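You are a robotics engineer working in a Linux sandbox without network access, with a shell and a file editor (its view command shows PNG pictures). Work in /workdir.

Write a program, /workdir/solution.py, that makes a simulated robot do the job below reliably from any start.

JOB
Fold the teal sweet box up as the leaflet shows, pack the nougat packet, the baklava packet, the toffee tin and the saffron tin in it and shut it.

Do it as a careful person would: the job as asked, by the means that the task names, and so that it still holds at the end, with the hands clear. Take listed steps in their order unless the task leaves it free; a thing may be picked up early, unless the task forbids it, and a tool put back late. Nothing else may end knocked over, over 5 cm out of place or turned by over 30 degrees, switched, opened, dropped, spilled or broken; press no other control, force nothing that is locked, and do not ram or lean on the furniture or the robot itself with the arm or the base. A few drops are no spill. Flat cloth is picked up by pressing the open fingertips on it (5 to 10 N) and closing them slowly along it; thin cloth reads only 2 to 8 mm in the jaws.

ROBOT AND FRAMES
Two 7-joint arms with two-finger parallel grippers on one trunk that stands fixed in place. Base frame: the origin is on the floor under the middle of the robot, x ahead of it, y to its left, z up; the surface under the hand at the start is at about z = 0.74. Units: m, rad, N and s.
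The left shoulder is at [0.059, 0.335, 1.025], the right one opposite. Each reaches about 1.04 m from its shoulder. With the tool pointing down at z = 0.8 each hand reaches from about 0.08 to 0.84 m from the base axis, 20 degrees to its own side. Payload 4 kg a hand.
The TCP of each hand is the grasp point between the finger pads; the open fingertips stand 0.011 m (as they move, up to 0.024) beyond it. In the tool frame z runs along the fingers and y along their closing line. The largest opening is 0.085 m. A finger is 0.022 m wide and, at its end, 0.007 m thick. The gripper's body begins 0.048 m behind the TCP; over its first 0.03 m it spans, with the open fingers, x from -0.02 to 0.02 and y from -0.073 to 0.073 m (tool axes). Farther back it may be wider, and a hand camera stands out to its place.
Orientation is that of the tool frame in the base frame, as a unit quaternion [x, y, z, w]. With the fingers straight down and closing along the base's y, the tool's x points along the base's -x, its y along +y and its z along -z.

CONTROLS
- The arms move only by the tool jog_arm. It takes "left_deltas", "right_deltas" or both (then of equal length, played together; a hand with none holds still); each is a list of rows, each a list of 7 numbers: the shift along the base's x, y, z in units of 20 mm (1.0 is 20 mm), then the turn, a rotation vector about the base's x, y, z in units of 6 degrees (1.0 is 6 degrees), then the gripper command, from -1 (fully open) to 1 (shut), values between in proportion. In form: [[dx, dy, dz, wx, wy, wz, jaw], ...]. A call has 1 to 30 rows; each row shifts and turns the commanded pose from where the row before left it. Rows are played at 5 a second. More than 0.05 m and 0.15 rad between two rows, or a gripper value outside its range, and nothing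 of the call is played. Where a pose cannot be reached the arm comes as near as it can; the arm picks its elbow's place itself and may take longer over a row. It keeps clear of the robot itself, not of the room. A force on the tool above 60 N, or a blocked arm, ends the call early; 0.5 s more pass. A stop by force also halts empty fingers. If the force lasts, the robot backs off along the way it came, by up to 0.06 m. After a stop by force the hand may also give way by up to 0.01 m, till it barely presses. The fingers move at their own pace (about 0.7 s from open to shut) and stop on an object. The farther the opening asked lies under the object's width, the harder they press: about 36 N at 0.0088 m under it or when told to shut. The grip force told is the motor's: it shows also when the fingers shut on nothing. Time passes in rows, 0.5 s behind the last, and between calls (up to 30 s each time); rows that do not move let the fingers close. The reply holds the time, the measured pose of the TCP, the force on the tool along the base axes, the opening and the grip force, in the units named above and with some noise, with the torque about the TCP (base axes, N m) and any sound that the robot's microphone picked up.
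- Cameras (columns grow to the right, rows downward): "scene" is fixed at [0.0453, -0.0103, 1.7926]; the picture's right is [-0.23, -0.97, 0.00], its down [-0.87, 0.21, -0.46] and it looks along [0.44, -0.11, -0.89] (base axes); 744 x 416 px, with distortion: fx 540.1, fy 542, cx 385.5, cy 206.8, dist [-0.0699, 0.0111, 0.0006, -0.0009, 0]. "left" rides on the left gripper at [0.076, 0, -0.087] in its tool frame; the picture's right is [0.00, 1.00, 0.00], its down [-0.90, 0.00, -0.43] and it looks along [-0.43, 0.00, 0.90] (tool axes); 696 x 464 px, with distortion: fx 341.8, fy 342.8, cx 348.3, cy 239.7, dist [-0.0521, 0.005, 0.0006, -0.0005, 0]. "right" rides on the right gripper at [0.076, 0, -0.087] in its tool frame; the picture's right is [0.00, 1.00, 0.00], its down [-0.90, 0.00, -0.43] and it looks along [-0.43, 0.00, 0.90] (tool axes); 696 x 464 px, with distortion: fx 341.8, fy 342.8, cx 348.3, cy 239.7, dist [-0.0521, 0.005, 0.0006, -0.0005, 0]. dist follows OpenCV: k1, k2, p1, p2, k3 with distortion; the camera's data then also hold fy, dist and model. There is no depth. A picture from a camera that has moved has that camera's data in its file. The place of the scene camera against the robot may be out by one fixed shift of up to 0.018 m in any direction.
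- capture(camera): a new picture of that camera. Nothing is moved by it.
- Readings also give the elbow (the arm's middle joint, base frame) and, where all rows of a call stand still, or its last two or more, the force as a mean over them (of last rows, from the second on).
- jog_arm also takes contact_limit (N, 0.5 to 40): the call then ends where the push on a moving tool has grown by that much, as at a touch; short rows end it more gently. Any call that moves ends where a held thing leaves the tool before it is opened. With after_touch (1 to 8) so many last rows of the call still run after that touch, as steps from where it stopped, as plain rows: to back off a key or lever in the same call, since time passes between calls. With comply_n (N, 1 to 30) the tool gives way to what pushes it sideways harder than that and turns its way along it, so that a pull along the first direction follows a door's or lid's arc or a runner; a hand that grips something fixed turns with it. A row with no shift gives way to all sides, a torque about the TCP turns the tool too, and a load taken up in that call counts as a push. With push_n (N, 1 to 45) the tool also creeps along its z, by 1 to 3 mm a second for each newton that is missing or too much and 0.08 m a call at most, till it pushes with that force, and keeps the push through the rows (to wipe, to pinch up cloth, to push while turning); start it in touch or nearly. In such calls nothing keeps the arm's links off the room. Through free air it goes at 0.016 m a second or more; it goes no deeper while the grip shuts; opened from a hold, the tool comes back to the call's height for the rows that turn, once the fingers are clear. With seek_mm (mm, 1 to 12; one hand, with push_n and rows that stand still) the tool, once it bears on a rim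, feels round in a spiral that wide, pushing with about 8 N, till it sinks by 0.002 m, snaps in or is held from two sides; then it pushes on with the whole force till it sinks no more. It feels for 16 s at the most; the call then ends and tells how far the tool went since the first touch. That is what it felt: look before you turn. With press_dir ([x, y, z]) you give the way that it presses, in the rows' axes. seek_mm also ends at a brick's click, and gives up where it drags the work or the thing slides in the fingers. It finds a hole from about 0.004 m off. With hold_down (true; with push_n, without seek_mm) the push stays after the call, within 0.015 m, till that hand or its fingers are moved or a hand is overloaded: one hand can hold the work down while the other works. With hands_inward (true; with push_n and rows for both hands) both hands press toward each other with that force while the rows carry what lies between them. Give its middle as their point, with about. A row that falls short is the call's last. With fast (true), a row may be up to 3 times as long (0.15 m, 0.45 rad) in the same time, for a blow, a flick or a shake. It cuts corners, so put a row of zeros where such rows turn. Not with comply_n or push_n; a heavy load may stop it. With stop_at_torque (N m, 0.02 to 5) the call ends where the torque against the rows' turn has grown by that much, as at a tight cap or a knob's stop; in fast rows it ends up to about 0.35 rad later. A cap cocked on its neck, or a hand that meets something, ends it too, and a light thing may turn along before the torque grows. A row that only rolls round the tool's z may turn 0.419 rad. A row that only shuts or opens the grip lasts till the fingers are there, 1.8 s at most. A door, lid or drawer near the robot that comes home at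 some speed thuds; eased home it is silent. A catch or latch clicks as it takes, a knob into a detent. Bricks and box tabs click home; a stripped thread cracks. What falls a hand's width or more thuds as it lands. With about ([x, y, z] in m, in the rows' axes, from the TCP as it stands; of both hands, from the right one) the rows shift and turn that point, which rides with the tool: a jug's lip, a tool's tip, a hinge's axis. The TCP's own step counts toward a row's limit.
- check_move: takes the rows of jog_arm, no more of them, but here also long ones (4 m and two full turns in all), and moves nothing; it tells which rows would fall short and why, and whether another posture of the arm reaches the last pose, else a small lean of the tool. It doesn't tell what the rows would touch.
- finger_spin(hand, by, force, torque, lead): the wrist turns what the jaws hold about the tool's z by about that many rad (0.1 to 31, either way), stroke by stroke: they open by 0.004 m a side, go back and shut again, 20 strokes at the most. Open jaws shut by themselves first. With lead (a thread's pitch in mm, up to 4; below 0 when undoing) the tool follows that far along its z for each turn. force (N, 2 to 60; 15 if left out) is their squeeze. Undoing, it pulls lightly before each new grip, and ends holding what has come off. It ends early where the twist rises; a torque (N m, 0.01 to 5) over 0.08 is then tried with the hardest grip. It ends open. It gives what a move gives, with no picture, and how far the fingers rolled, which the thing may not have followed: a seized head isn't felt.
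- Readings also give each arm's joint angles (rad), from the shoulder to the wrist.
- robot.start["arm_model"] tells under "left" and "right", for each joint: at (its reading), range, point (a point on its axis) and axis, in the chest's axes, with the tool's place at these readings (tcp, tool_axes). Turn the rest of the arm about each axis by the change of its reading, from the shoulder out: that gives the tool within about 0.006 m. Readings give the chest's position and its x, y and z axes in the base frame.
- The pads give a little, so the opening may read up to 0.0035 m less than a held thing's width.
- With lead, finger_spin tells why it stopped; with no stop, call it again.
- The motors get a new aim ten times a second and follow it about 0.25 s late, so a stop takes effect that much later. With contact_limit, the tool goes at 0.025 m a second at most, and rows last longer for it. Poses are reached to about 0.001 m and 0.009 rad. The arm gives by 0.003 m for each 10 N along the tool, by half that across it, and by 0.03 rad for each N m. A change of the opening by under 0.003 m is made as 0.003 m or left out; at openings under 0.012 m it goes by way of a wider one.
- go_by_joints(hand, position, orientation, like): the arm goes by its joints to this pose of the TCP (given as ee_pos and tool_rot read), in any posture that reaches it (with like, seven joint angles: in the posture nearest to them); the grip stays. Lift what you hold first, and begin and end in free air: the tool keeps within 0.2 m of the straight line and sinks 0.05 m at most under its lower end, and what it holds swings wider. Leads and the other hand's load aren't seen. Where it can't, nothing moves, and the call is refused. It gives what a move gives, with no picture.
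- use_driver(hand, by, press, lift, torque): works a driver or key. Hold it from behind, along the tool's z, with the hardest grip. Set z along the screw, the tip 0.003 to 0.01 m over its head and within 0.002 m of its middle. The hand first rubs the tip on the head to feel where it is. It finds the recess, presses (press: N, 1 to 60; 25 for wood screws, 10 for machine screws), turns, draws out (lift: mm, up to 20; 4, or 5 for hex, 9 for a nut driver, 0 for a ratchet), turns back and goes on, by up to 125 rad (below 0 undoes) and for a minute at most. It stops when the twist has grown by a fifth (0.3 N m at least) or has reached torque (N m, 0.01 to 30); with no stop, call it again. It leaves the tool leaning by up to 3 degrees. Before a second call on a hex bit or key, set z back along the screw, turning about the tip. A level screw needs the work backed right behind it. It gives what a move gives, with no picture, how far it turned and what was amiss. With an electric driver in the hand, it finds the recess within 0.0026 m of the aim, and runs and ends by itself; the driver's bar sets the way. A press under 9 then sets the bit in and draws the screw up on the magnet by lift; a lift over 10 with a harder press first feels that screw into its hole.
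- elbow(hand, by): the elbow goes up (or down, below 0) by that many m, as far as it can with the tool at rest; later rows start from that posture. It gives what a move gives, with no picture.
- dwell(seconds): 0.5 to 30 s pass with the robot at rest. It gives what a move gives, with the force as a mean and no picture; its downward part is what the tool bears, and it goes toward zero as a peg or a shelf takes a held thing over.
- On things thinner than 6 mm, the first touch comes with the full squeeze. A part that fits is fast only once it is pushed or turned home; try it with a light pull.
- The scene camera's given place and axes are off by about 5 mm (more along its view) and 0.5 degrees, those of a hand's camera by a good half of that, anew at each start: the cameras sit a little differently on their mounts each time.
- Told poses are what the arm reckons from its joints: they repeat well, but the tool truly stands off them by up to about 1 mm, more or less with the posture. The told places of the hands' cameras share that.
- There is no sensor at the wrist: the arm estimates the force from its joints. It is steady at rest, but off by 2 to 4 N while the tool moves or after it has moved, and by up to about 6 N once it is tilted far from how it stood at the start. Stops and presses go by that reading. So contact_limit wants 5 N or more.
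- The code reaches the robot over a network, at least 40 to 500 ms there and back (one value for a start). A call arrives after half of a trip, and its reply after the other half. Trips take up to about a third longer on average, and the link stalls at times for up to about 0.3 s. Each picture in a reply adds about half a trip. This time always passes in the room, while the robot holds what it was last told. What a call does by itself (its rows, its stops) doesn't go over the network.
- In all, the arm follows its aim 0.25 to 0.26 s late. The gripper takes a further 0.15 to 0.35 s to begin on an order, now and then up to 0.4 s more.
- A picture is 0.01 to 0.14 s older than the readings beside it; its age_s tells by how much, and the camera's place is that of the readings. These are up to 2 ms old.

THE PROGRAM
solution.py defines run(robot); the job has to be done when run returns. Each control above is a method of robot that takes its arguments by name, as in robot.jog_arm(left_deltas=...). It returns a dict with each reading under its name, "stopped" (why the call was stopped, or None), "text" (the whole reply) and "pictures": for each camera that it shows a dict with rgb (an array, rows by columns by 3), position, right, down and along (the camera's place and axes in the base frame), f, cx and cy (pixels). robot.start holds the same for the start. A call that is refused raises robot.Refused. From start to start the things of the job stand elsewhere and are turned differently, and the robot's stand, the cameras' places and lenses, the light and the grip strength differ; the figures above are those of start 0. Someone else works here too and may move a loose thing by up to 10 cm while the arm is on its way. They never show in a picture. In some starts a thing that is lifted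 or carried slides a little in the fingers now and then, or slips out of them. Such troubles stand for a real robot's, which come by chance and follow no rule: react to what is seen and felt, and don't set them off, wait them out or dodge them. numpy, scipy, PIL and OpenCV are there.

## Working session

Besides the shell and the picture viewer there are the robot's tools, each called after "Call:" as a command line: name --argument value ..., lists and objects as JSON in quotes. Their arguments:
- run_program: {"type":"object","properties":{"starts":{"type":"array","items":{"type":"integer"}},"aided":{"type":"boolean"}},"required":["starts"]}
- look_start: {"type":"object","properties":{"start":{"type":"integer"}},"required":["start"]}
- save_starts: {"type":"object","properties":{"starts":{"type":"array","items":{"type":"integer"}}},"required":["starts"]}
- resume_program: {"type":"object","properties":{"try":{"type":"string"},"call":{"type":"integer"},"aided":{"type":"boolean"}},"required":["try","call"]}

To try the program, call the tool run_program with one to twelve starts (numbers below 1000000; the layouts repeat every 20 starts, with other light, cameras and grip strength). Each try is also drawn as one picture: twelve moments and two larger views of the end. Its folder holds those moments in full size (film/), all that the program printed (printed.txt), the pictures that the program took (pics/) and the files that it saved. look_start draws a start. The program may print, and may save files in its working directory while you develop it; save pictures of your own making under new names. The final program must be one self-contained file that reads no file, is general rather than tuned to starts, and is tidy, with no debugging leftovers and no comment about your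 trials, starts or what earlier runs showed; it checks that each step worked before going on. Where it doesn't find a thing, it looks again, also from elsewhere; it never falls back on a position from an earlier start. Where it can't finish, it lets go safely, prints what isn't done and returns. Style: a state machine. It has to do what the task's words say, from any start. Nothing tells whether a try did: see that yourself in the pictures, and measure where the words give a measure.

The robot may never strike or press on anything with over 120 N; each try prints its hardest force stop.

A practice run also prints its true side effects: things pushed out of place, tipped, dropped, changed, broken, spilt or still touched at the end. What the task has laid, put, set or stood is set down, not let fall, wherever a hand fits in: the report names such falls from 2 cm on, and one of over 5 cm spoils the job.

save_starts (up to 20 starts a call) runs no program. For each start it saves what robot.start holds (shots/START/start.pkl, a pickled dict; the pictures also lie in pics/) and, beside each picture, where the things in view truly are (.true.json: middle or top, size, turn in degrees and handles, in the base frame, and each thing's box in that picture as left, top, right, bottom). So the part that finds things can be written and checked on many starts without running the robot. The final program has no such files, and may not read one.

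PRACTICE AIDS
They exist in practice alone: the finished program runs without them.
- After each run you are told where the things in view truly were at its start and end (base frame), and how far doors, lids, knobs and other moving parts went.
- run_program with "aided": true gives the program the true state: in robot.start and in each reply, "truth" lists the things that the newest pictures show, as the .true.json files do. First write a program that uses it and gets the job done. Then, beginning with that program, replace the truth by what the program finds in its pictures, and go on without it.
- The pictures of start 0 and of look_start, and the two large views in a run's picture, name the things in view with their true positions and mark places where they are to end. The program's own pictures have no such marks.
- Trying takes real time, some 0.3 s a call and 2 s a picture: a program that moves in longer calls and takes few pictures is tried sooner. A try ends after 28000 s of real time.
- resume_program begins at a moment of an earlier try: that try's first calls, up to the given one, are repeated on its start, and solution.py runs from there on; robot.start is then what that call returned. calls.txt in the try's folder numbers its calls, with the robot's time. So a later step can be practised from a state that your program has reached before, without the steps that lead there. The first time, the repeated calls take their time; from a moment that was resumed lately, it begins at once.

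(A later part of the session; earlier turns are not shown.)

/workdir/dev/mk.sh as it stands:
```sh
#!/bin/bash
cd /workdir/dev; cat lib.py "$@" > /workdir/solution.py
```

Call:
run_program --starts '[0]' --aided true

```text
start 0: the program ran to its end; ended at 37 s after 28 calls; force stops 0; side effects: sweet box is still touched; picture: runs/002_start0/film.png
truly, at the start (base frame, m): teal sweet box middle [0.493, -0.027, 0.745], turned 178.0 degrees; nougat packet middle [0.588, 0.276, 0.754], turned -2.0 degrees; teal sweet box inside top [0.493, -0.029, 0.747], turned 178.0 degrees; baklava packet middle [0.361, -0.489, 0.753], turned -121.0 degrees; toffee tin middle [0.412, 0.365, 0.749], turned 15.0 degrees; saffron tin middle [0.612, -0.437, 0.753], turned -107.0 degrees; teal sweet box inner wall middle [0.498, 0.143, 0.745], turned to 0.0 degrees (shut 90.0, open 0.0); teal sweet box wall top middle [0.497, 0.116, 0.745], turned to -0.0 degrees (shut 90.0, open 0.0); teal sweet box front wall middle [0.496, 0.089, 0.745], turned to -0.0 degrees (shut 90.0, open 0.0); teal sweet box left front ear middle [0.617, 0.086, 0.745], turned to -0.0 degrees (shut 90.0, open 0.0); teal sweet box right front ear middle [0.376, 0.094, 0.745], turned to -0.0 degrees (shut 90.0, open 0.0); teal sweet box lid middle [0.486, -0.253, 0.745], turned to 0.0 degrees (shut 90.0, open 0.0); teal sweet box back wall middle [0.489, -0.143, 0.745], turned to -0.0 degrees (shut 90.0, open 0.0); teal sweet box left lid wing middle [0.596, -0.26, 0.745], turned to 0.0 degrees (shut 90.0, open 0.0); teal sweet box right lid wing middle [0.375, -0.253, 0.745], turned to 0.0 degrees (shut 90.0, open 0.0); teal sweet box lid flap middle [0.482, -0.359, 0.745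], turned to 0.0 degrees (shut 90.0, open 0.0)
truly, at the end (base frame, m): teal sweet box middle [0.493, -0.027, 0.745], turned 178.0 degrees; nougat packet middle [0.588, 0.276, 0.754], turned -2.0 degrees; teal sweet box inside top [0.493, -0.029, 0.747], turned 178.0 degrees; baklava packet middle [0.361, -0.489, 0.753], turned -121.0 degrees; toffee tin middle [0.412, 0.365, 0.749], turned 15.0 degrees; saffron tin middle [0.612, -0.437, 0.753], turned -107.0 degrees; grey work mat middle [0.491, -0.087, 0.742], turned -92.0 degrees; teal sweet box back wall middle [0.489, -0.143, 0.745], turned to 0.0 degrees (shut 90.0, open 0.0); teal sweet box right side middle [0.372, -0.023, 0.745], turned to 0.0 degrees (shut 90.0, open 0.0); teal sweet box front wall middle [0.496, 0.089, 0.745], turned to 0.0 degrees (shut 90.0, open 0.0); teal sweet box left side middle [0.613, -0.031, 0.745], turned to 0.0 degrees (shut 90.0, open 0.0); teal sweet box inner wall middle [0.498, 0.143, 0.745], turned to -0.0 degrees (shut 90.0, open 0.0); teal sweet box wall top middle [0.497, 0.116, 0.745], turned to -0.0 degrees (shut 90.0, open 0.0); teal sweet box right back ear middle [0.369, -0.138, 0.745], turned to 0.0 degrees (shut 90.0, open 0.0); teal sweet box right front ear middle [0.376, 0.094, 0.745], turned to 0.0 degrees (shut 90.0, open 0.0); teal sweet box left back ear middle [0.61, -0.146, 0.745], turned to 0.0 degrees (shut 90.0, open 0.0)
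truly, parts that move: teal sweet box inner wall turns from 90 (shut) to 0 (open) degrees: 0 at the start, 0 to 0 on the way, -0 at the end; teal sweet box wall top turns from 90 (shut) to 0 (open) degrees: -0 at the start, -0 to -0 on the way, -0 at the end; teal sweet box front wall turns from 90 (shut) to 0 (open) degrees: -0 at the start, -0 to -0 on the way, 0 at the end; teal sweet box left front ear turns from 90 (shut) to 0 (open) degrees: -0 at the start, -0 to -0 on the way, 0 at the end; teal sweet box right front ear turns from 90 (shut) to 0 (open) degrees: -0 at the start, -0 to -0 on the way, 0 at the end; teal sweet box lid turns from 90 (shut) to 0 (open) degrees: 0 at the start, 0 to 0 on the way, 0 at the end; teal sweet box back wall turns from 90 (shut) to 0 (open) degrees: -0 at the start, -0 to -0 on the way, 0 at the end; teal sweet box left lid wing turns from 90 (shut) to 0 (open) degrees: 0 at the start, 0 to 0 on the way, 0 at the end
715] F[ 1.7 -1.   0.3] g0.0
clock: 22.3
left_ee_pos: [0.4997, 0.3498, 1.0]
left_tool_rot: [-0.002, 1.0, 0.001, 0.002]
left_ft_force: [2.6, -0.8, 0.9]
left_ft_torque: [0.3, 0.25, -0.18]
left_finger_gap: 0.0852
left_gripper_force: 0.1
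left_joint angles: [-0.499, 0.433, -0.668, 1.56, 0.281, 1.243, 2.925]
left_elbow: [0.209, 0.4189, 1.408]
right_ee_pos: [0.4894, -0.029, 0.7715]
right_tool_rot: [-0.001, 1.0, 0.002, -0.002]
right_ft_force: [1.7, -1.0, 0.3]
right_ft_torque: [0.24, 0.39, 0.02]
right_finger_gap: 0.0
right_gripper_force: 25.9
right_joint angles: [0.168, 1.002, -0.806, 1.539, 0.824, 0.967, 1.913]
right_elbow: [0.4078, -0.278, 1.255]
right joints allow a turn about the tool's z of: [6.283, -1.396]
chest position: [-0.0001, -0.0001, 1.0249]
chest axes: [[1.0, 0.0, 0.0], [0.0, 1.0, 0.0], [0.0, 0.0, 1.0]]
stopped in row 9 (right hand): the force on the tool changed by as much as was asked; the commanded pose now lies on the row's line, as far along as the tool got
 t 23.9 stop None | l [0.4998 0.3498 1.    ] F[ 2.7 -0.8  0.9] g0.0852 | r [ 0.4895 -0.029   0.7715] F[ 1.8 -0.5  0. ] g0.0
 t 25.2 stop None | l [0.4998 0.3499 1.    ] F[ 2.8 -0.8  0.9] g0.0852 | r [ 0.4895 -0.029   0.7715] F[ 2.1 -0.5 -0.1] g0.0
 t 26.6 stop None | l [0.4997 0.3498 1.    ] F[ 2.8 -0.8  0.9] g0.0852 | r [ 0.4895 -0.029   0.7714] F[ 1.6 -0.6  1.9] g0.0
 t 28.0 stop None | l [0.4997 0.3498 1.    ] F[ 2.8 -0.8  0.9] g0.0852 | r [ 0.4895 -0.029   0.7714] F[ 1.2 -1.1  4.1] g0.0
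 t 29.5 stop None | l [0.4996 0.3498 1.    ] F[ 2.8 -0.8  0.9] g0.0852 | r [ 0.4895 -0.029   0.7713] F[ 0.8 -1.7  5.6] g0.0
 t 30.9 stop None | l [0.4996 0.3498 1.0001] F[ 2.8 -0.8  0.9] g0.0852 | r [ 0.4895 -0.029   0.7713] F[ 0.3 -2.1  7.4] g0.0
 t 32.1 stop None | l [0.4996 0.3498 1.0001] F[ 2.8 -0.8  0.9] g0.0852 | r [ 0.4895 -0.0289  0.7713] F[ 0.3 -1.9  7.6] g0.0
 t 33.4 stop None | l [0.4996 0.3498 1.0001] F[ 2.8 -0.8  0.9] g0.0852 | r [ 0.4895 -0.0289  0.7713] F[ 0.2 -2.   7.4] g0.0
 t 34.6 stop None | l [0.4996 0.3498 1.0001] F[ 2.8 -0.8  0.9] g0.0852 | r [ 0.4895 -0.0289  0.7713] F[ 0.4 -2.   7.5] g0.0
 t 37.0 stop None | l [0.5003 0.25   0.8211] F[ 1.1 -2.8 -0.1] g0.0852 | r [ 0.4895 -0.0289  0.7713] F[ 0.4 -2.4  8.3] g0.0
{'inner wall': -0.0, 'wall top': -0.0, 'front wall': 0.0, 'left front ear': 0.0, 'right front ear': 0.0, 'lid': 0.0, 'back wall': 0.0, 'left lid wing': 0.0, 'right lid wing': 0.0, 'lid flap': 0.0, 'left back ear': 0.0, 'right back ear': 0.0, 'left side': 0.0, 'right side': 0.0}
```

```bash
cd /workdir; ls runs/002_start0 runs/002_start0/*/; cat runs/002_start0/calls.txt | cut -c1-200; head -c 7000 runs/002_start0/printed.txt | tail -c 3500
```

```text
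runs/002_start0:
calls.txt
film
film.png
pics
printed.txt
solution.py

runs/002_start0/film/:
00_0s.png
01_6s.png
02_6s.png
03_12s.png
04_17s.png
05_22s.png
06_22s.png
07_28s.png
08_33s.png
09_35s.png
10_35s.png
11_37s.png

runs/002_start0/pics/:
000_left.json
000_left.png
000_right.json
000_right.png
000_scene.json
000_scene.png
003_right.json
003_right.png
006_right.json
006_right.png
008_right.json
008_right.png
011_right.json
011_right.png
013_right.json
013_right.png
016_right.json
016_right.png
018_right.json
018_right.png
032_scene.json
032_scene.png
034_left.json
034_left.png
1 1.6 s jog_arm
2 4.1 s jog_arm
3 4.2 s capture
4 6.4 s jog_arm
5 6.6 s capture
6 10.2 s jog_arm
7 10.4 s capture
8 11.7 s jog_arm
9 11.8 s capture
10 14.7 s jog_arm
11 14.8 s capture
12 16.7 s jog_arm
13 16.9 s capture
14 19.6 s jog_arm
15 19.7 s capture
16 22.3 s jog_arm
17 23.9 s dwell
18 25.2 s jog_arm
19 26.6 s jog_arm
20 28.0 s jog_arm
21 29.5 s jog_arm
22 30.9 s jog_arm
23 32.1 s jog_arm
24 33.4 s jog_arm
25 34.6 s jog_arm
26 34.7 s capture
27 37.0 s jog_arm
28 37.1 s capture
 [2.1, -0.4, 1.2]
left_ft_torque: [0.2, 0.12, -0.14]
left_finger_gap: 0.0852
left_gripper_force: 0.1
left_joint angles: [-0.503, 0.433, -0.668, 1.56, 0.278, 1.243, 2.929]
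left_elbow: [0.208, 0.4192, 1.4079]
right_ee_pos: [0.4894, -0.2379, 1.0705]
right_tool_rot: [0.002, 1.0, -0.001, 0.002]
right_ft_force: [0.3, 0.1, 0.0]
right_ft_torque: [0.07, 0.01, 0.02]
right_finger_gap: 0.0852
right_gripper_force: 0.0
right_joint angles: [-0.478, 0.548, -1.189, 1.384, 0.51, 1.538, 2.468]
right_elbow: [0.2459, -0.437, 1.387]
left joints allow a turn about the tool's z of: [0.873, -6.283]
chest position: [-0.0001, -0.0001, 1.0249]
chest axes: [[1.0, 0.0, 0.0], [0.0, 1.0, 0.0], [0.0, 0.0, 1.0]]
 t 4.1 stop None | l [0.4996 0.3499 1.0001] F[ 2.  -0.4  0.4] g0.0852 | r [ 0.7    -0.1195  0.9789] F[-1.7 -1.3 -1.3] g0.0852
1.6909327507019043
 t 6.4 stop None | l [0.4997 0.3501 0.9999] F[ 2.1 -0.8  0.5] g0.0852 | r [ 0.6998 -0.0008  0.9808] F[-0.6 -0.9 -3.3] g0.0852
1.9643239974975586
 t 10.2 stop None | l [0.4998 0.3498 1.    ] F[ 1.9 -0.5  0.6] g0.0852 | r [ 0.4999 -0.2501  0.9501] F[ 1.1  1.8 -1.7] g0.0852
 t 11.7 stop None | l [0.4998 0.3497 0.9999] F[ 2.5 -0.8  0.9] g0.0852 | r [ 0.4393 -0.2506  0.9   ] F[-1.6  0.7 -2. ] g0.0852
 t 14.7 stop None | l [0.4998 0.3498 0.9999] F[ 2.4 -0.5  0.8] g0.0852 | r [ 0.4403 -0.0504  0.8997] F[ 0.1 -0.4 -1.1] g0.0852
 t 16.7 stop None | l [0.4998 0.3498 1.    ] F[ 2.3 -0.4  0.7] g0.0852 | r [0.4403 0.1002 0.8995] F[-0.6 -2.5 -0.2] g0.0852
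 t 19.6 stop None | l [0.4998 0.3499 1.    ] F[ 2.8 -0.9  1. ] g0.0852 | r [ 0.4896 -0.0288  0.7908] F[-0.4  0.2 -2.1] g0.0
 t 22.3 stop stopped in row 9 (right hand): the force on the tool changed by as much as was asked; the commanded pose now lies on the row's line, as far along as the tool got | l [0.4997 0.3498 1.    ] F[ 2.6 -0.8  0.9] g0.0852 | r [ 0.4894 -0.029   0.7715] F[ 1.7 -1.   0.3] g0.0
clock: 22.3
left_ee_pos: [0.4997, 0.3498, 1.0]
left_tool_rot: [-0.002, 1.0, 0.001, 0.002]
left_ft_force: [2.6, -0.8, 0.9]
left_ft_torque: [0.3, 0.25, -0.18]
left_finger_gap: 0.0852
left_gripper_force: 0.1
left_joint angles: [-0.499, 0.433, -0.668, 1.56, 0.281, 1.243, 2.925]
left_elbow: [0.209, 0.4189, 1.408]
right_ee_pos: [0.4894, -0.029, 0.7715]
right_tool_rot: [-0.001, 1.0, 0.002, -0.002]
right_ft_force: [1.7, -1.0, 0.3]
right_ft_torque: [0.24, 0.39, 0.02]
right_finger_gap: 0.0
right_gripper_force: 25.9
right_joint angles: [0.168, 1.002, -0.806, 1.539, 0.824, 0.967, 1.913]
right_elbow: [0.4078, -0.278, 1.255]
right joints allow a turn about the tool's z of: [6.283, -1.396]
chest position: [-0.0001, -0.0001, 1.0249]
chest axes: [[1.0, 0.0, 0.0], [0.0, 1.0, 0.0], [0.0, 0.0, 1.0]]
stopped in row 9 (right hand): the force on the tool changed by as much as was asked; the commanded pose now lies on the row's line, as far along as the tool got
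 t 23.9 stop None | l [0.4998 0.3498 1.    ] F[ 2.7 -0.8  0.9] g0.0852 | r [ 0.4895 -0.029   0.7715] F[ 1.8 -0.5  0. ] g0.0
 t 25.2 stop None | l [0.4998 0.3499 1.    ] F[ 2.8 -0.8  0.9] g0.0852 | r [ 0.4895 -0.029   0.7715] F[ 2.1 -0.5 -0.1] g0.0
 t 26.6 stop None | l [0.4997 0.3498 1.    ] F[ 2.8 -0.8  0.9] g0.0852 | r [ 0.4895 -0.029   0.7714] F[ 1.6 -0.6  1.9] g0.0
 t 28.0 stop None | l [0.4997 0.3498 1.    ] F[ 2.8 -0.8  0.9] g0.0852 | r [ 0.4895 -0.029   0.7714] F[ 1.2 -1.1  4.1] g0.0
 t 29.5 stop None | l [0.4996 0.3498 1.    ] F[ 2.8 -0.8  0.9] g0.0852 | r [ 0.4895 -0.029   0.7713] F[ 0.8 -1.7  5.6] g0.0
 t 30.9 stop None | l [0.4996 0.3498 1.
```

View /workdir/runs/002_start0/film.png

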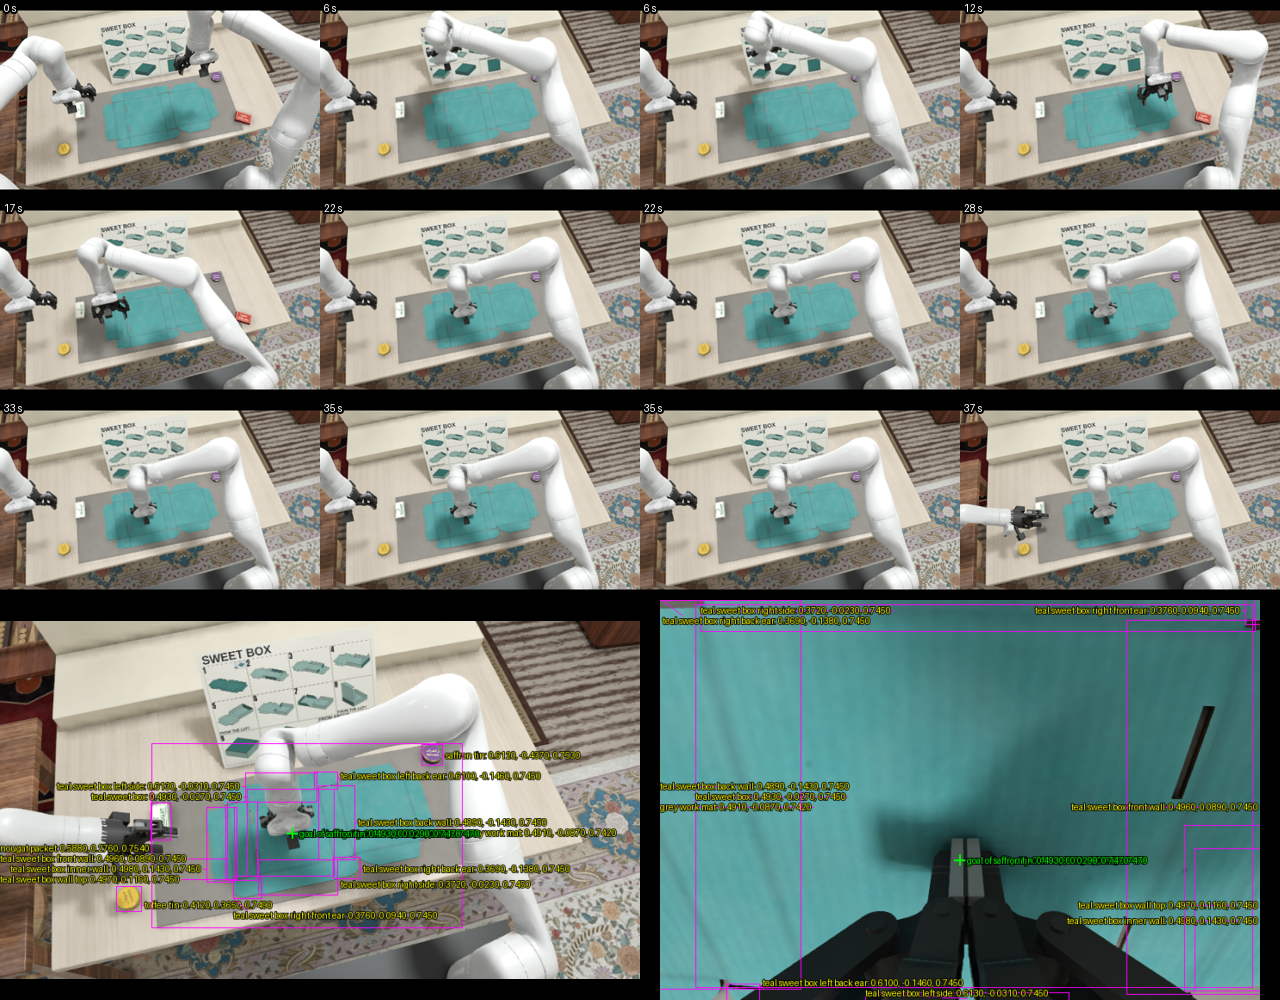

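```bash
cd /workdir; python3 -c "
import cv2, numpy as np
d='runs/002_start0/pics/'
a=[cv2.imread(d+n) for n in ['003_right.png','006_right.png']]
cv2.imwrite('tmp/a.png',np.vstack([cv2.resize(x[::-1,::-1][130:],None,fx=2.2,fy=2.2,interpolation=cv2.INTER_CUBIC) for x in a]))
a=[cv2.imread(d+n) for n in ['008_right.png','011_right.png','013_right.png','016_right.png','018_right.png','034_left.png']]
cv2.imwrite('tmp/m0.png',np.vstack([np.hstack(a[i:i+2]) for i in (0,2,4)]))
"; ls -l --time-style=full-iso runs/002_start0 runs/002_start0/pics | head -40; grep -n "^[0-9.]* dict" runs/002_start0/printed.txt | cut -c1-900
```

```text
runs/002_start0:
total 1364
-rw-r--r-- 1 agent agent     488 1970-01-01 00:00:00.000000000 +0000 calls.txt
drwxr-xr-x 2 agent agent    4096 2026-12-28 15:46:30.065819160 +0000 film
-rw-r--r-- 1 agent agent 1367498 1970-01-01 00:00:00.000000000 +0000 film.png
drwxr-xr-x 2 agent agent    4096 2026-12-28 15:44:54.012193087 +0000 pics
-rw-r--r-- 1 agent agent    7860 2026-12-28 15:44:54.021815109 +0000 printed.txt
-rw-r--r-- 1 agent agent    4786 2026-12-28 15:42:03.860319095 +0000 solution.py

runs/002_start0/pics:
total 5880
-rw-r--r-- 1 agent agent    267 1970-01-01 00:00:00.000000000 +0000 000_left.json
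-rw-r--r-- 1 agent agent 416413 1970-01-01 00:00:00.000000000 +0000 000_left.png
-rw-r--r-- 1 agent agent    275 1970-01-01 00:00:00.000000000 +0000 000_right.json
-rw-r--r-- 1 agent agent 485206 1970-01-01 00:00:00.000000000 +0000 000_right.png
-rw-r--r-- 1 agent agent    279 1970-01-01 00:00:00.000000000 +0000 000_scene.json
-rw-r--r-- 1 agent agent 539155 1970-01-01 00:00:00.000000000 +0000 000_scene.png
-rw-r--r-- 1 agent agent    275 1970-01-01 00:00:00.000000000 +0000 003_right.json
-rw-r--r-- 1 agent agent 499691 1970-01-01 00:00:00.000000000 +0000 003_right.png
-rw-r--r-- 1 agent agent    274 1970-01-01 00:00:00.000000000 +0000 006_right.json
-rw-r--r-- 1 agent agent 508876 1970-01-01 00:00:00.000000000 +0000 006_right.png
-rw-r--r-- 1 agent agent    268 1970-01-01 00:00:00.000000000 +0000 008_right.json
-rw-r--r-- 1 agent agent 505440 1970-01-01 00:00:00.000000000 +0000 008_right.png
-rw-r--r-- 1 agent agent    268 1970-01-01 00:00:00.000000000 +0000 011_right.json
-rw-r--r-- 1 agent agent 520004 1970-01-01 00:00:00.000000000 +0000 011_right.png
-rw-r--r-- 1 agent agent    266 1970-01-01 00:00:00.000000000 +0000 013_right.json
-rw-r--r-- 1 agent agent 512376 1970-01-01 00:00:00.000000000 +0000 013_right.png
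-rw-r--r-- 1 agent agent    268 1970-01-01 00:00:00.000000000 +0000 016_right.json
-rw-r--r-- 1 agent agent 514865 1970-01-01 00:00:00.000000000 +0000 016_right.png
-rw-r--r-- 1 agent agent    273 1970-01-01 00:00:00.000000000 +0000 018_right.json
-rw-r--r-- 1 agent agent 464914 1970-01-01 00:00:00.000000000 +0000 018_right.png
-rw-r--r-- 1 agent agent    279 1970-01-01 00:00:00.000000000 +0000 032_scene.json
-rw-r--r-- 1 agent agent 548189 1970-01-01 00:00:00.000000000 +0000 032_scene.png
-rw-r--r-- 1 agent agent    277 1970-01-01 00:00:00.000000000 +0000 034_left.json
-rw-r--r-- 1 agent agent 436083 1970-01-01 00:00:00.000000000 +0000 034_left.png
2:3.963115692138672 dict_keys(['stopped', 'text', 'clock', 'left_ee_pos', 'left_tool_rot', 'left_ft_force', 'left_ft_torque', 'left_finger_gap', 'left_gripper_force', 'left_joint angles', 'left_elbow', 'right_ee_pos', 'right_tool_rot', 'right_ft_force', 'right_ft_torque', 'right_finger_gap', 'right_gripper_force', 'right_joint angles', 'right_elbow', "left joints allow a turn about the tool's z of", 'chest position', 'chest axes', 'truth', 'pictures']) []
```

View /workdir/tmp/a.png

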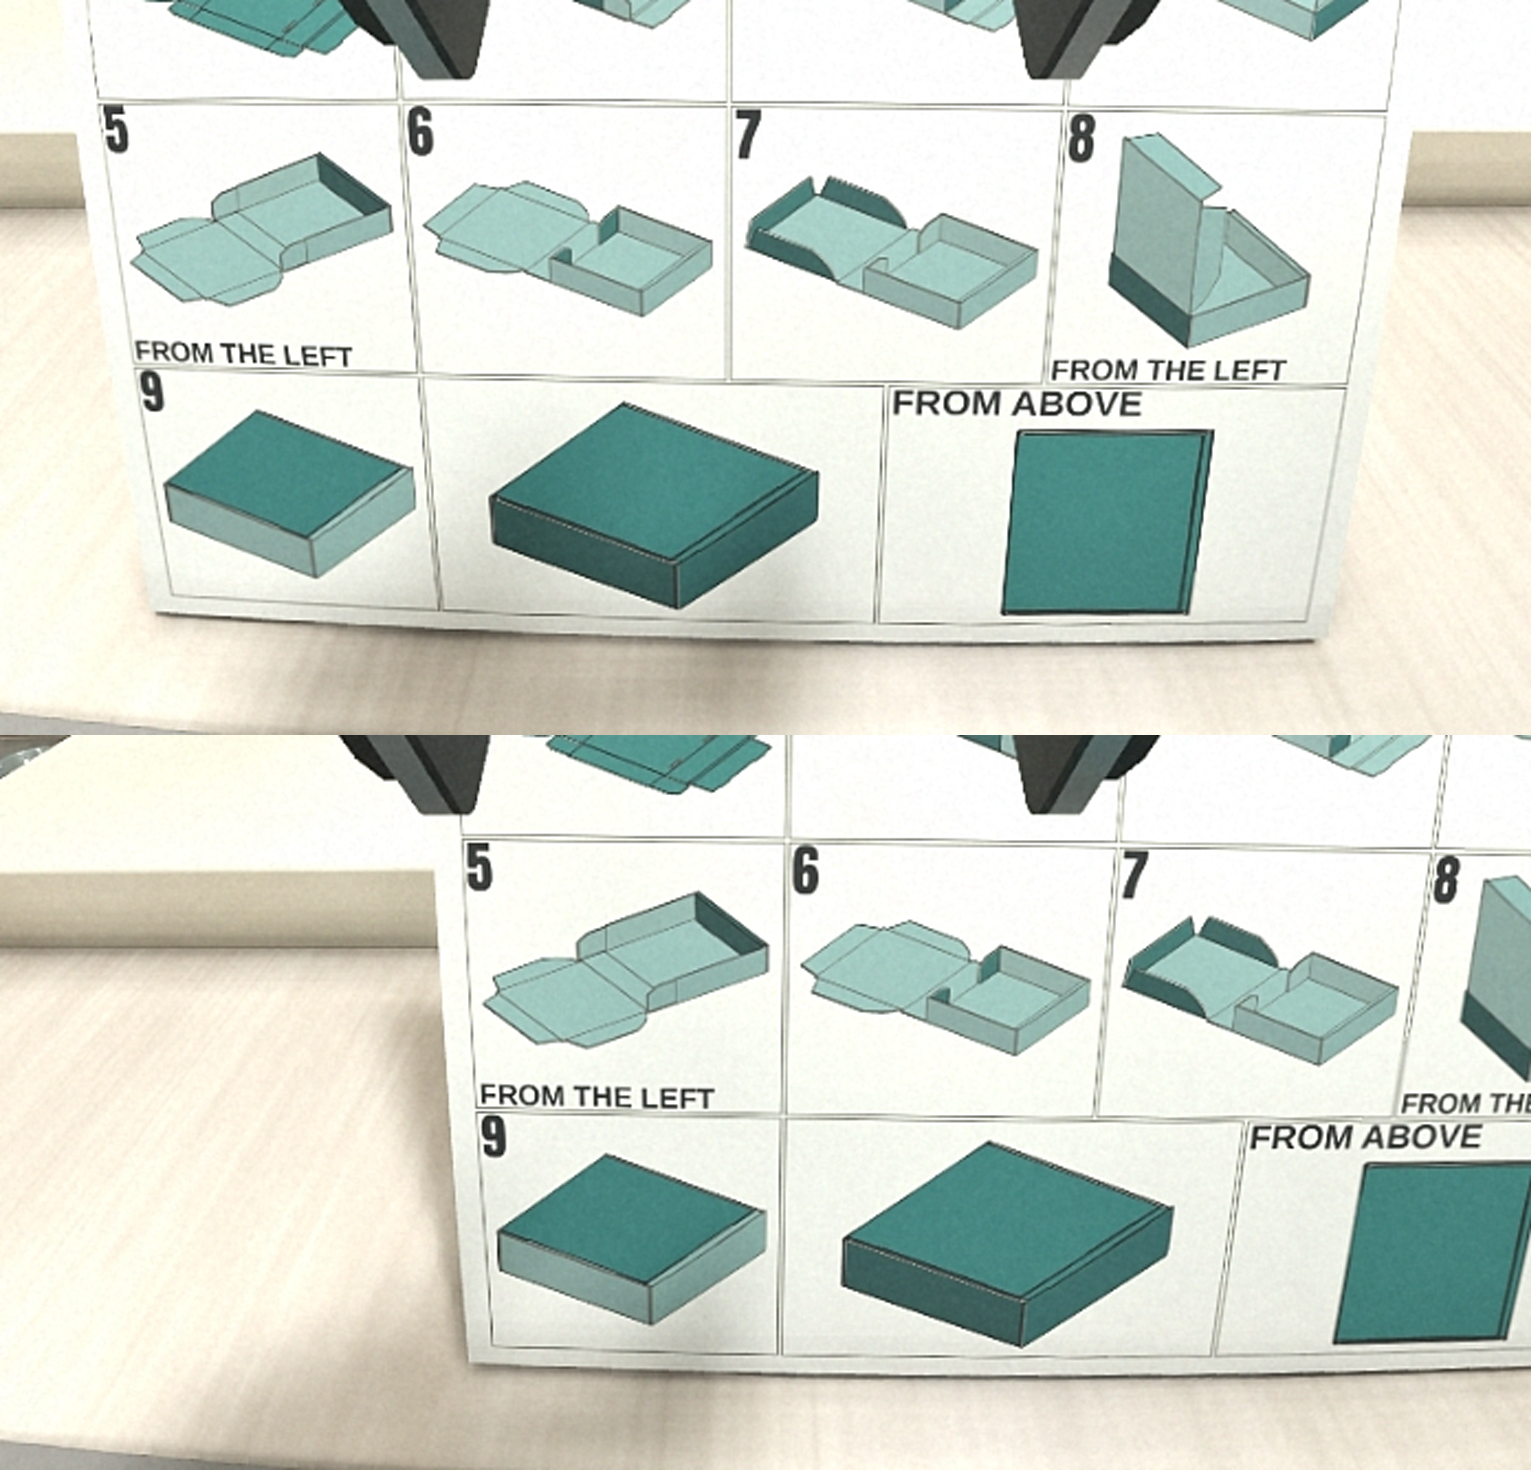

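View /workdir/tmp/m0.png

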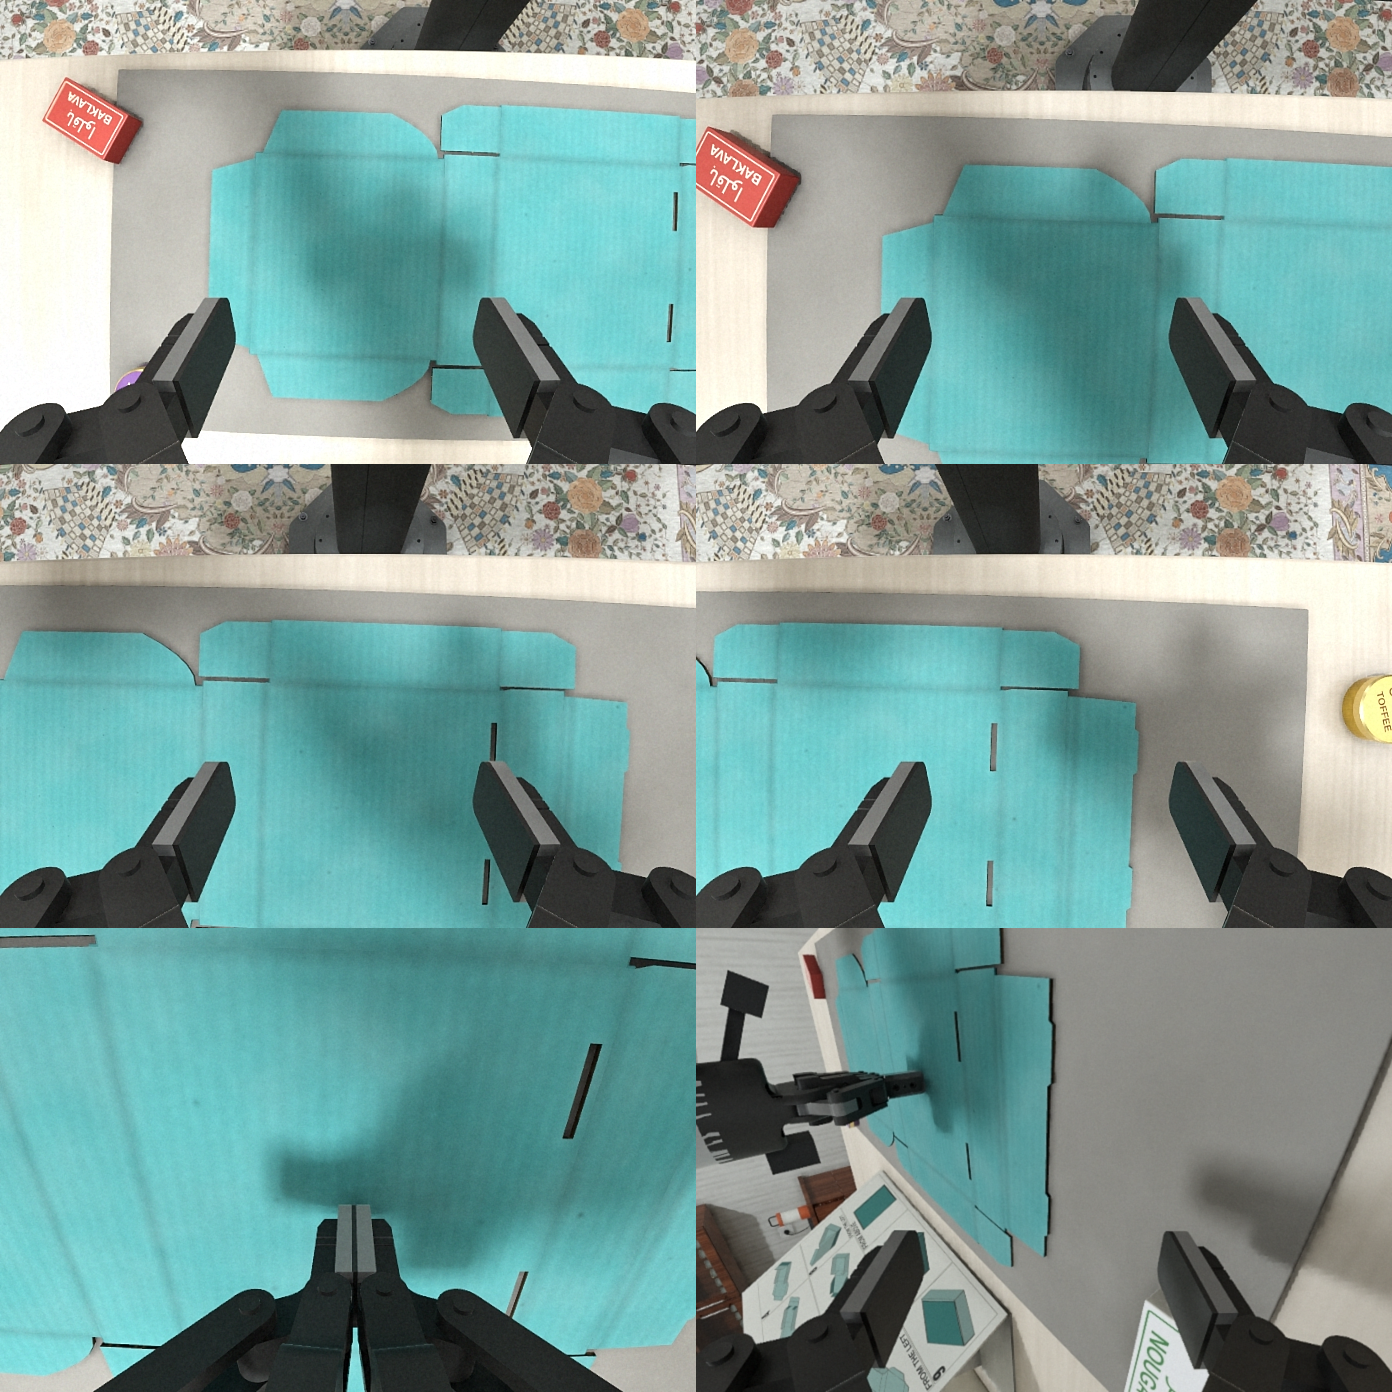

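```bash
cd /workdir/dev; cat > lib.py <<'EOF'
import time
import numpy as np
import cv2
from scipy.spatial.transform import Rotation as Rot
np.set_printoptions(precision=4, suppress=True, linewidth=200)
HANDS = ("left", "right")
def unit(v):
    v = np.asarray(v, float); return v / np.linalg.norm(v)
def rot(axis, deg):
    return Rot.from_rotvec(unit(axis) * np.radians(deg)).as_matrix()
X, Y, Z = np.eye(3)
DOWN = np.diag([-1.0, 1.0, -1.0])
TIP = np.array([0, 0, 0.0245])
def jaw_of(gap):
    return float(np.clip(1 - 2 * gap / 0.085, -1, 1))

class Arms:
    """Way points are (tip position, orientation, jaw); the tip is the end of the shut fingers."""
    def __init__(self, robot):
        self.robot = robot
        self.last = robot.start
        self.jaw = {h: (1.0 if robot.start[h + "_finger_gap"] < 0.003 else jaw_of(robot.start[h + "_finger_gap"])) for h in HANDS}
        self.cmd = {}
        for h in HANDS: self.sync(h)
        self.truth = {}
        self.note(robot.start)
    def sync(self, h):
        self.cmd[h] = (self.tip(h), self.ori(h))
    def note(self, r):
        for t in r.get("truth", []) or []:
            self.truth[t["name"]] = t
    def take(self, r):
        self.last = r; self.note(r); return r
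    def tip(self, h): return np.array(self.last[h + "_ee_pos"]) + self.ori(h) @ TIP
    def ori(self, h): return Rot.from_quat(self.last[h + "_tool_rot"]).as_matrix()
    def force(self, h): return np.array(self.last[h + "_ft_force"])
    def gap(self, h): return self.last[h + "_finger_gap"]
    def move(self, left=None, right=None, step=0.04, turn=0.13, **kw):
        ways = {h: w for h, w in (("left", left), ("right", right)) if w}
        poses = {h: [(*self.cmd[h], self.jaw[h])] for h in ways}
        for i in range(max(len(w) for w in ways.values())):
            legs, n = {}, 1
            for h, way in ways.items():
                p, R, j = poses[h][-1]
                w = tuple(way[i] if i < len(way) else ()) + (None,) * 3
                q = p if w[0] is None else np.asarray(w[0], float)
                S = R if w[1] is None else w[1]
                rv = Rot.from_matrix(S @ R.T).as_rotvec()
                legs[h] = (p, R, q - p, rv, j if w[2] is None else w[2])
                n = max(n, int(np.ceil(max(np.linalg.norm(q - p) / step, np.linalg.norm(rv) / turn) - 1e-6)))
            for h, (p, R, d, rv, j) in legs.items():
                poses[h] += [(p + d * k / n, Rot.from_rotvec(rv * k / n).as_matrix() @ R, j) for k in range(1, n + 1)]
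        total = len(next(iter(poses.values()))) - 1
        for i in range(0, total, 30):
            args = {}
            for h, ps in poses.items():
                ps = ps[i:i + 31]
                args[h + "_deltas"] = [[float(x) for x in (*((b[0] - b[1] @ TIP - a[0] + a[1] @ TIP) / 0.02), *(np.degrees(Rot.from_matrix(b[1] @ a[1].T).as_rotvec()) / 6), b[2])] for a, b in zip(ps, ps[1:])]
                self.cmd[h] = ps[-1][:2]; self.jaw[h] = ps[-1][2]
            r = self.take(self.robot.jog_arm(**args, **kw))
            extra = r["text"].split("chest axes")[-1].split("\n", 1)[1:]
            if extra and not r["stopped"]: print("   NOTE", extra[0][:300])
            if r["stopped"]:
                for h in ways: self.sync(h)
                break
        return r
    def go(self, h, p=None, R=None, jaw=None, **kw):
        return self.move(**{h: [(p, R, jaw)]}, **kw)
    def path(self, h, way, **kw):
        return self.move(**{h: way}, **kw)
    def by(self, h, d, **kw):
        return self.go(h, self.cmd[h][0] + np.asarray(d, float), **kw)
    def cap(self, c):
        r = self.robot.capture(camera=c); self.note(r)
        return r["pictures"][c]
    def angles(self):
        short = lambda k: "".join(w[0] for w in k.replace("teal sweet box ", "").split())
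        return " ".join(f"{short(k)}={v['now']:.0f}" for k, v in self.truth.items() if "now" in v and abs(v["now"]) > 0.6)
    def show(self, tag="", B=None):
        r = self.last
        f = (lambda p: np.round(B.inv(p) * 1000, 1)) if B else (lambda p: p)
        b = self.truth.get("teal sweet box", {})
        print(f"{tag} t{r.get('clock')}", "STOP " + r["stopped"][:70] if r.get("stopped") else "", *[f"|{h[0]} {f(self.tip(h))} F{self.force(h)}" for h in HANDS], "|", self.angles(), b.get("centre"), b.get("yaw"), b.get("tilt"))

class Frame:
    def __init__(self, xy, yaw, z=0.744):
        self.o = np.array([xy[0], xy[1], z]); self.R = rot(Z, yaw); self.yaw = yaw
    def __call__(self, u, v=None, w=None):
        p = np.asarray(u, float) if v is None else np.array([u, v, w])
        return self.o + self.R @ p / 1000
    def inv(self, p): return self.R.T @ (np.asarray(p) - self.o)
    def ori(self, spin=0, lean=(0, 0)):
        """Tool pointing down, turned by spin, its top leaning by lean degrees toward +u, +v."""
        a = np.hypot(*lean)
        L = rot([-lean[1], lean[0], 0], a) if a else np.eye(3)
        return self.R @ L @ rot(Z, spin) @ DOWN

PIV = {"": (0, 0), "inner wall": (0, 170), "wall top": (0, 143.1), "front wall": (0, 115.8), "lid": (0, -226.2), "back wall": (0, -116), "lid flap": (0, -332.1),
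       "left lid wing": (110.5, -229.5), "right lid wing": (-110.5, -229.5), "left front ear": (120.5, 117.3), "right front ear": (-120.5, 117.3),
       "left side": (120.9, 0), "right side": (-120.9, 0), "left back ear": (120.3, -115.5), "right back ear": (-120.3, -115.5)}
def true_frame(A):
    a, b = [], []
    for k, uv in PIV.items():
        t = A.truth.get(("teal sweet box " + k).strip())
        if t and abs(t["centre"][2] - 0.7455) < 0.0012:
            a.append(np.array(uv) / 1000); b.append(t["centre"][:2])
    a, b = np.array(a), np.array(b)
    if len(a) < 3:
        t = A.truth["teal sweet box"]; return Frame(t["centre"], (t["yaw"] % 360) - 180)
    ac, bc = a - a.mean(0), b - b.mean(0)
    th = np.arctan2((ac[:, 0] * bc[:, 1] - ac[:, 1] * bc[:, 0]).sum(), (ac * bc).sum())
    R = rot(Z, np.degrees(th))[:2, :2]
    return Frame(b.mean(0) - R @ a.mean(0), np.degrees(th))
LAYOUTS = [(0.493,-0.027),(0.609,-0.049),(0.506,0.046),(0.461,0.033),(0.447,0.043),(0.649,0.129),(0.462,0.139),(0.656,0.044),(0.565,-0.034),(0.493,0.194),(0.586,0.065),(0.561,0.018),(0.604,-0.018),(0.633,0.126),(0.601,0.048),(0.534,0.099),(0.589,0.002),(0.498,-0.003),(0.506,0.13),(0.559,-0.014)]
def layout(A):
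    return int(np.argmin(np.linalg.norm(np.array(LAYOUTS) - A.truth["teal sweet box"]["centre"][:2], axis=1)))
EOF
cat > e2.py <<'EOF'

def run(robot):
    A = Arms(robot)
    k = layout(A)
    pre, spin = {0: (2.0, 0), 2: (3.5, 0), 15: (2.0, 90)}[k]
    A.move(left=[(A.tip("left") + [0, 0.1, 0], None, 1)], right=[(A.tip("right") + [0, -0.1, 0], None, 1)])
    A.cap("scene")
    B = true_frame(A); print(k, B.o, B.yaw, len(A.truth))
    half = 11 if spin == 0 else 7.5
    RL = B.ori(0, (10, 25)); RR = B.ori(spin)
    A.move(left=[(B(60, 10, 80), RL), (B(60, 10, 15), RL)], right=[(B(-165, -60, 200), RR), (B(-165, 0, 12), RR)]); A.show("above", B)
    A.by("left", [0, 0, -0.02], step=0.002, contact_limit=6); A.show("ltouch", B)
    A.by("left", [0, 0, -0.006]); A.show("lpress", B)
    A.by("right", [0, 0, -0.02], step=0.002, contact_limit=6); A.show("rtouch", B)
    z0 = B.inv(A.tip("right"))[2] * 1000
    L, H = 48.7, 96.5
    def arc(a, r): return B(-H - r * np.cos(np.radians(a)) - half, 0, z0 + 0.3 + r * np.sin(np.radians(a)))
    A.go("right", arc(0, L + 3)); A.show("near", B)
    A.go("right", arc(0, L - pre), step=0.002); A.show("edge", B)
    A.cap("right")
    for a0, a1 in ((0, 6), (6, 15), (15, 30), (30, 45), (45, 60)):
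        A.path("right", [(arc(a, L - pre),) for a in np.linspace(a0, a1, 4)[1:]]); A.show(f"arc{a1}", B)
        if a1 in (15, 45): A.cap("right"); A.show("  cap", B)
    A.by("right", B.R @ [-0.04, 0, 0]); A.cap("scene"); A.show("released", B)
    h = 28
    A.path("right", [(B(-170, 0, 30),), (B(-170, 0, 3),)])
    if abs(A.truth["teal sweet box right side"]["now"]) < 10: return
    for tgt in (90, 110, 130, 145):
        x = -H + (h - 1.5) * np.tan(np.radians(tgt - 90)) - half - 1.5
        A.path("right", [(B(-150, 0, 5),), (B(-130, 0, 20),), (B(min(x, -110), 0, h),), (B(x, 0, h),)], step=0.01); A.show(f"push{tgt}", B)
        A.go("right", B(-160, 0, h), step=0.02); A.show("  back", B)
        A.take(robot.dwell(seconds=2)); A.show("  later", B)
    A.cap("scene"); A.show("end", B)
EOF
./mk.sh e2.py
```

```text
(no output)
```

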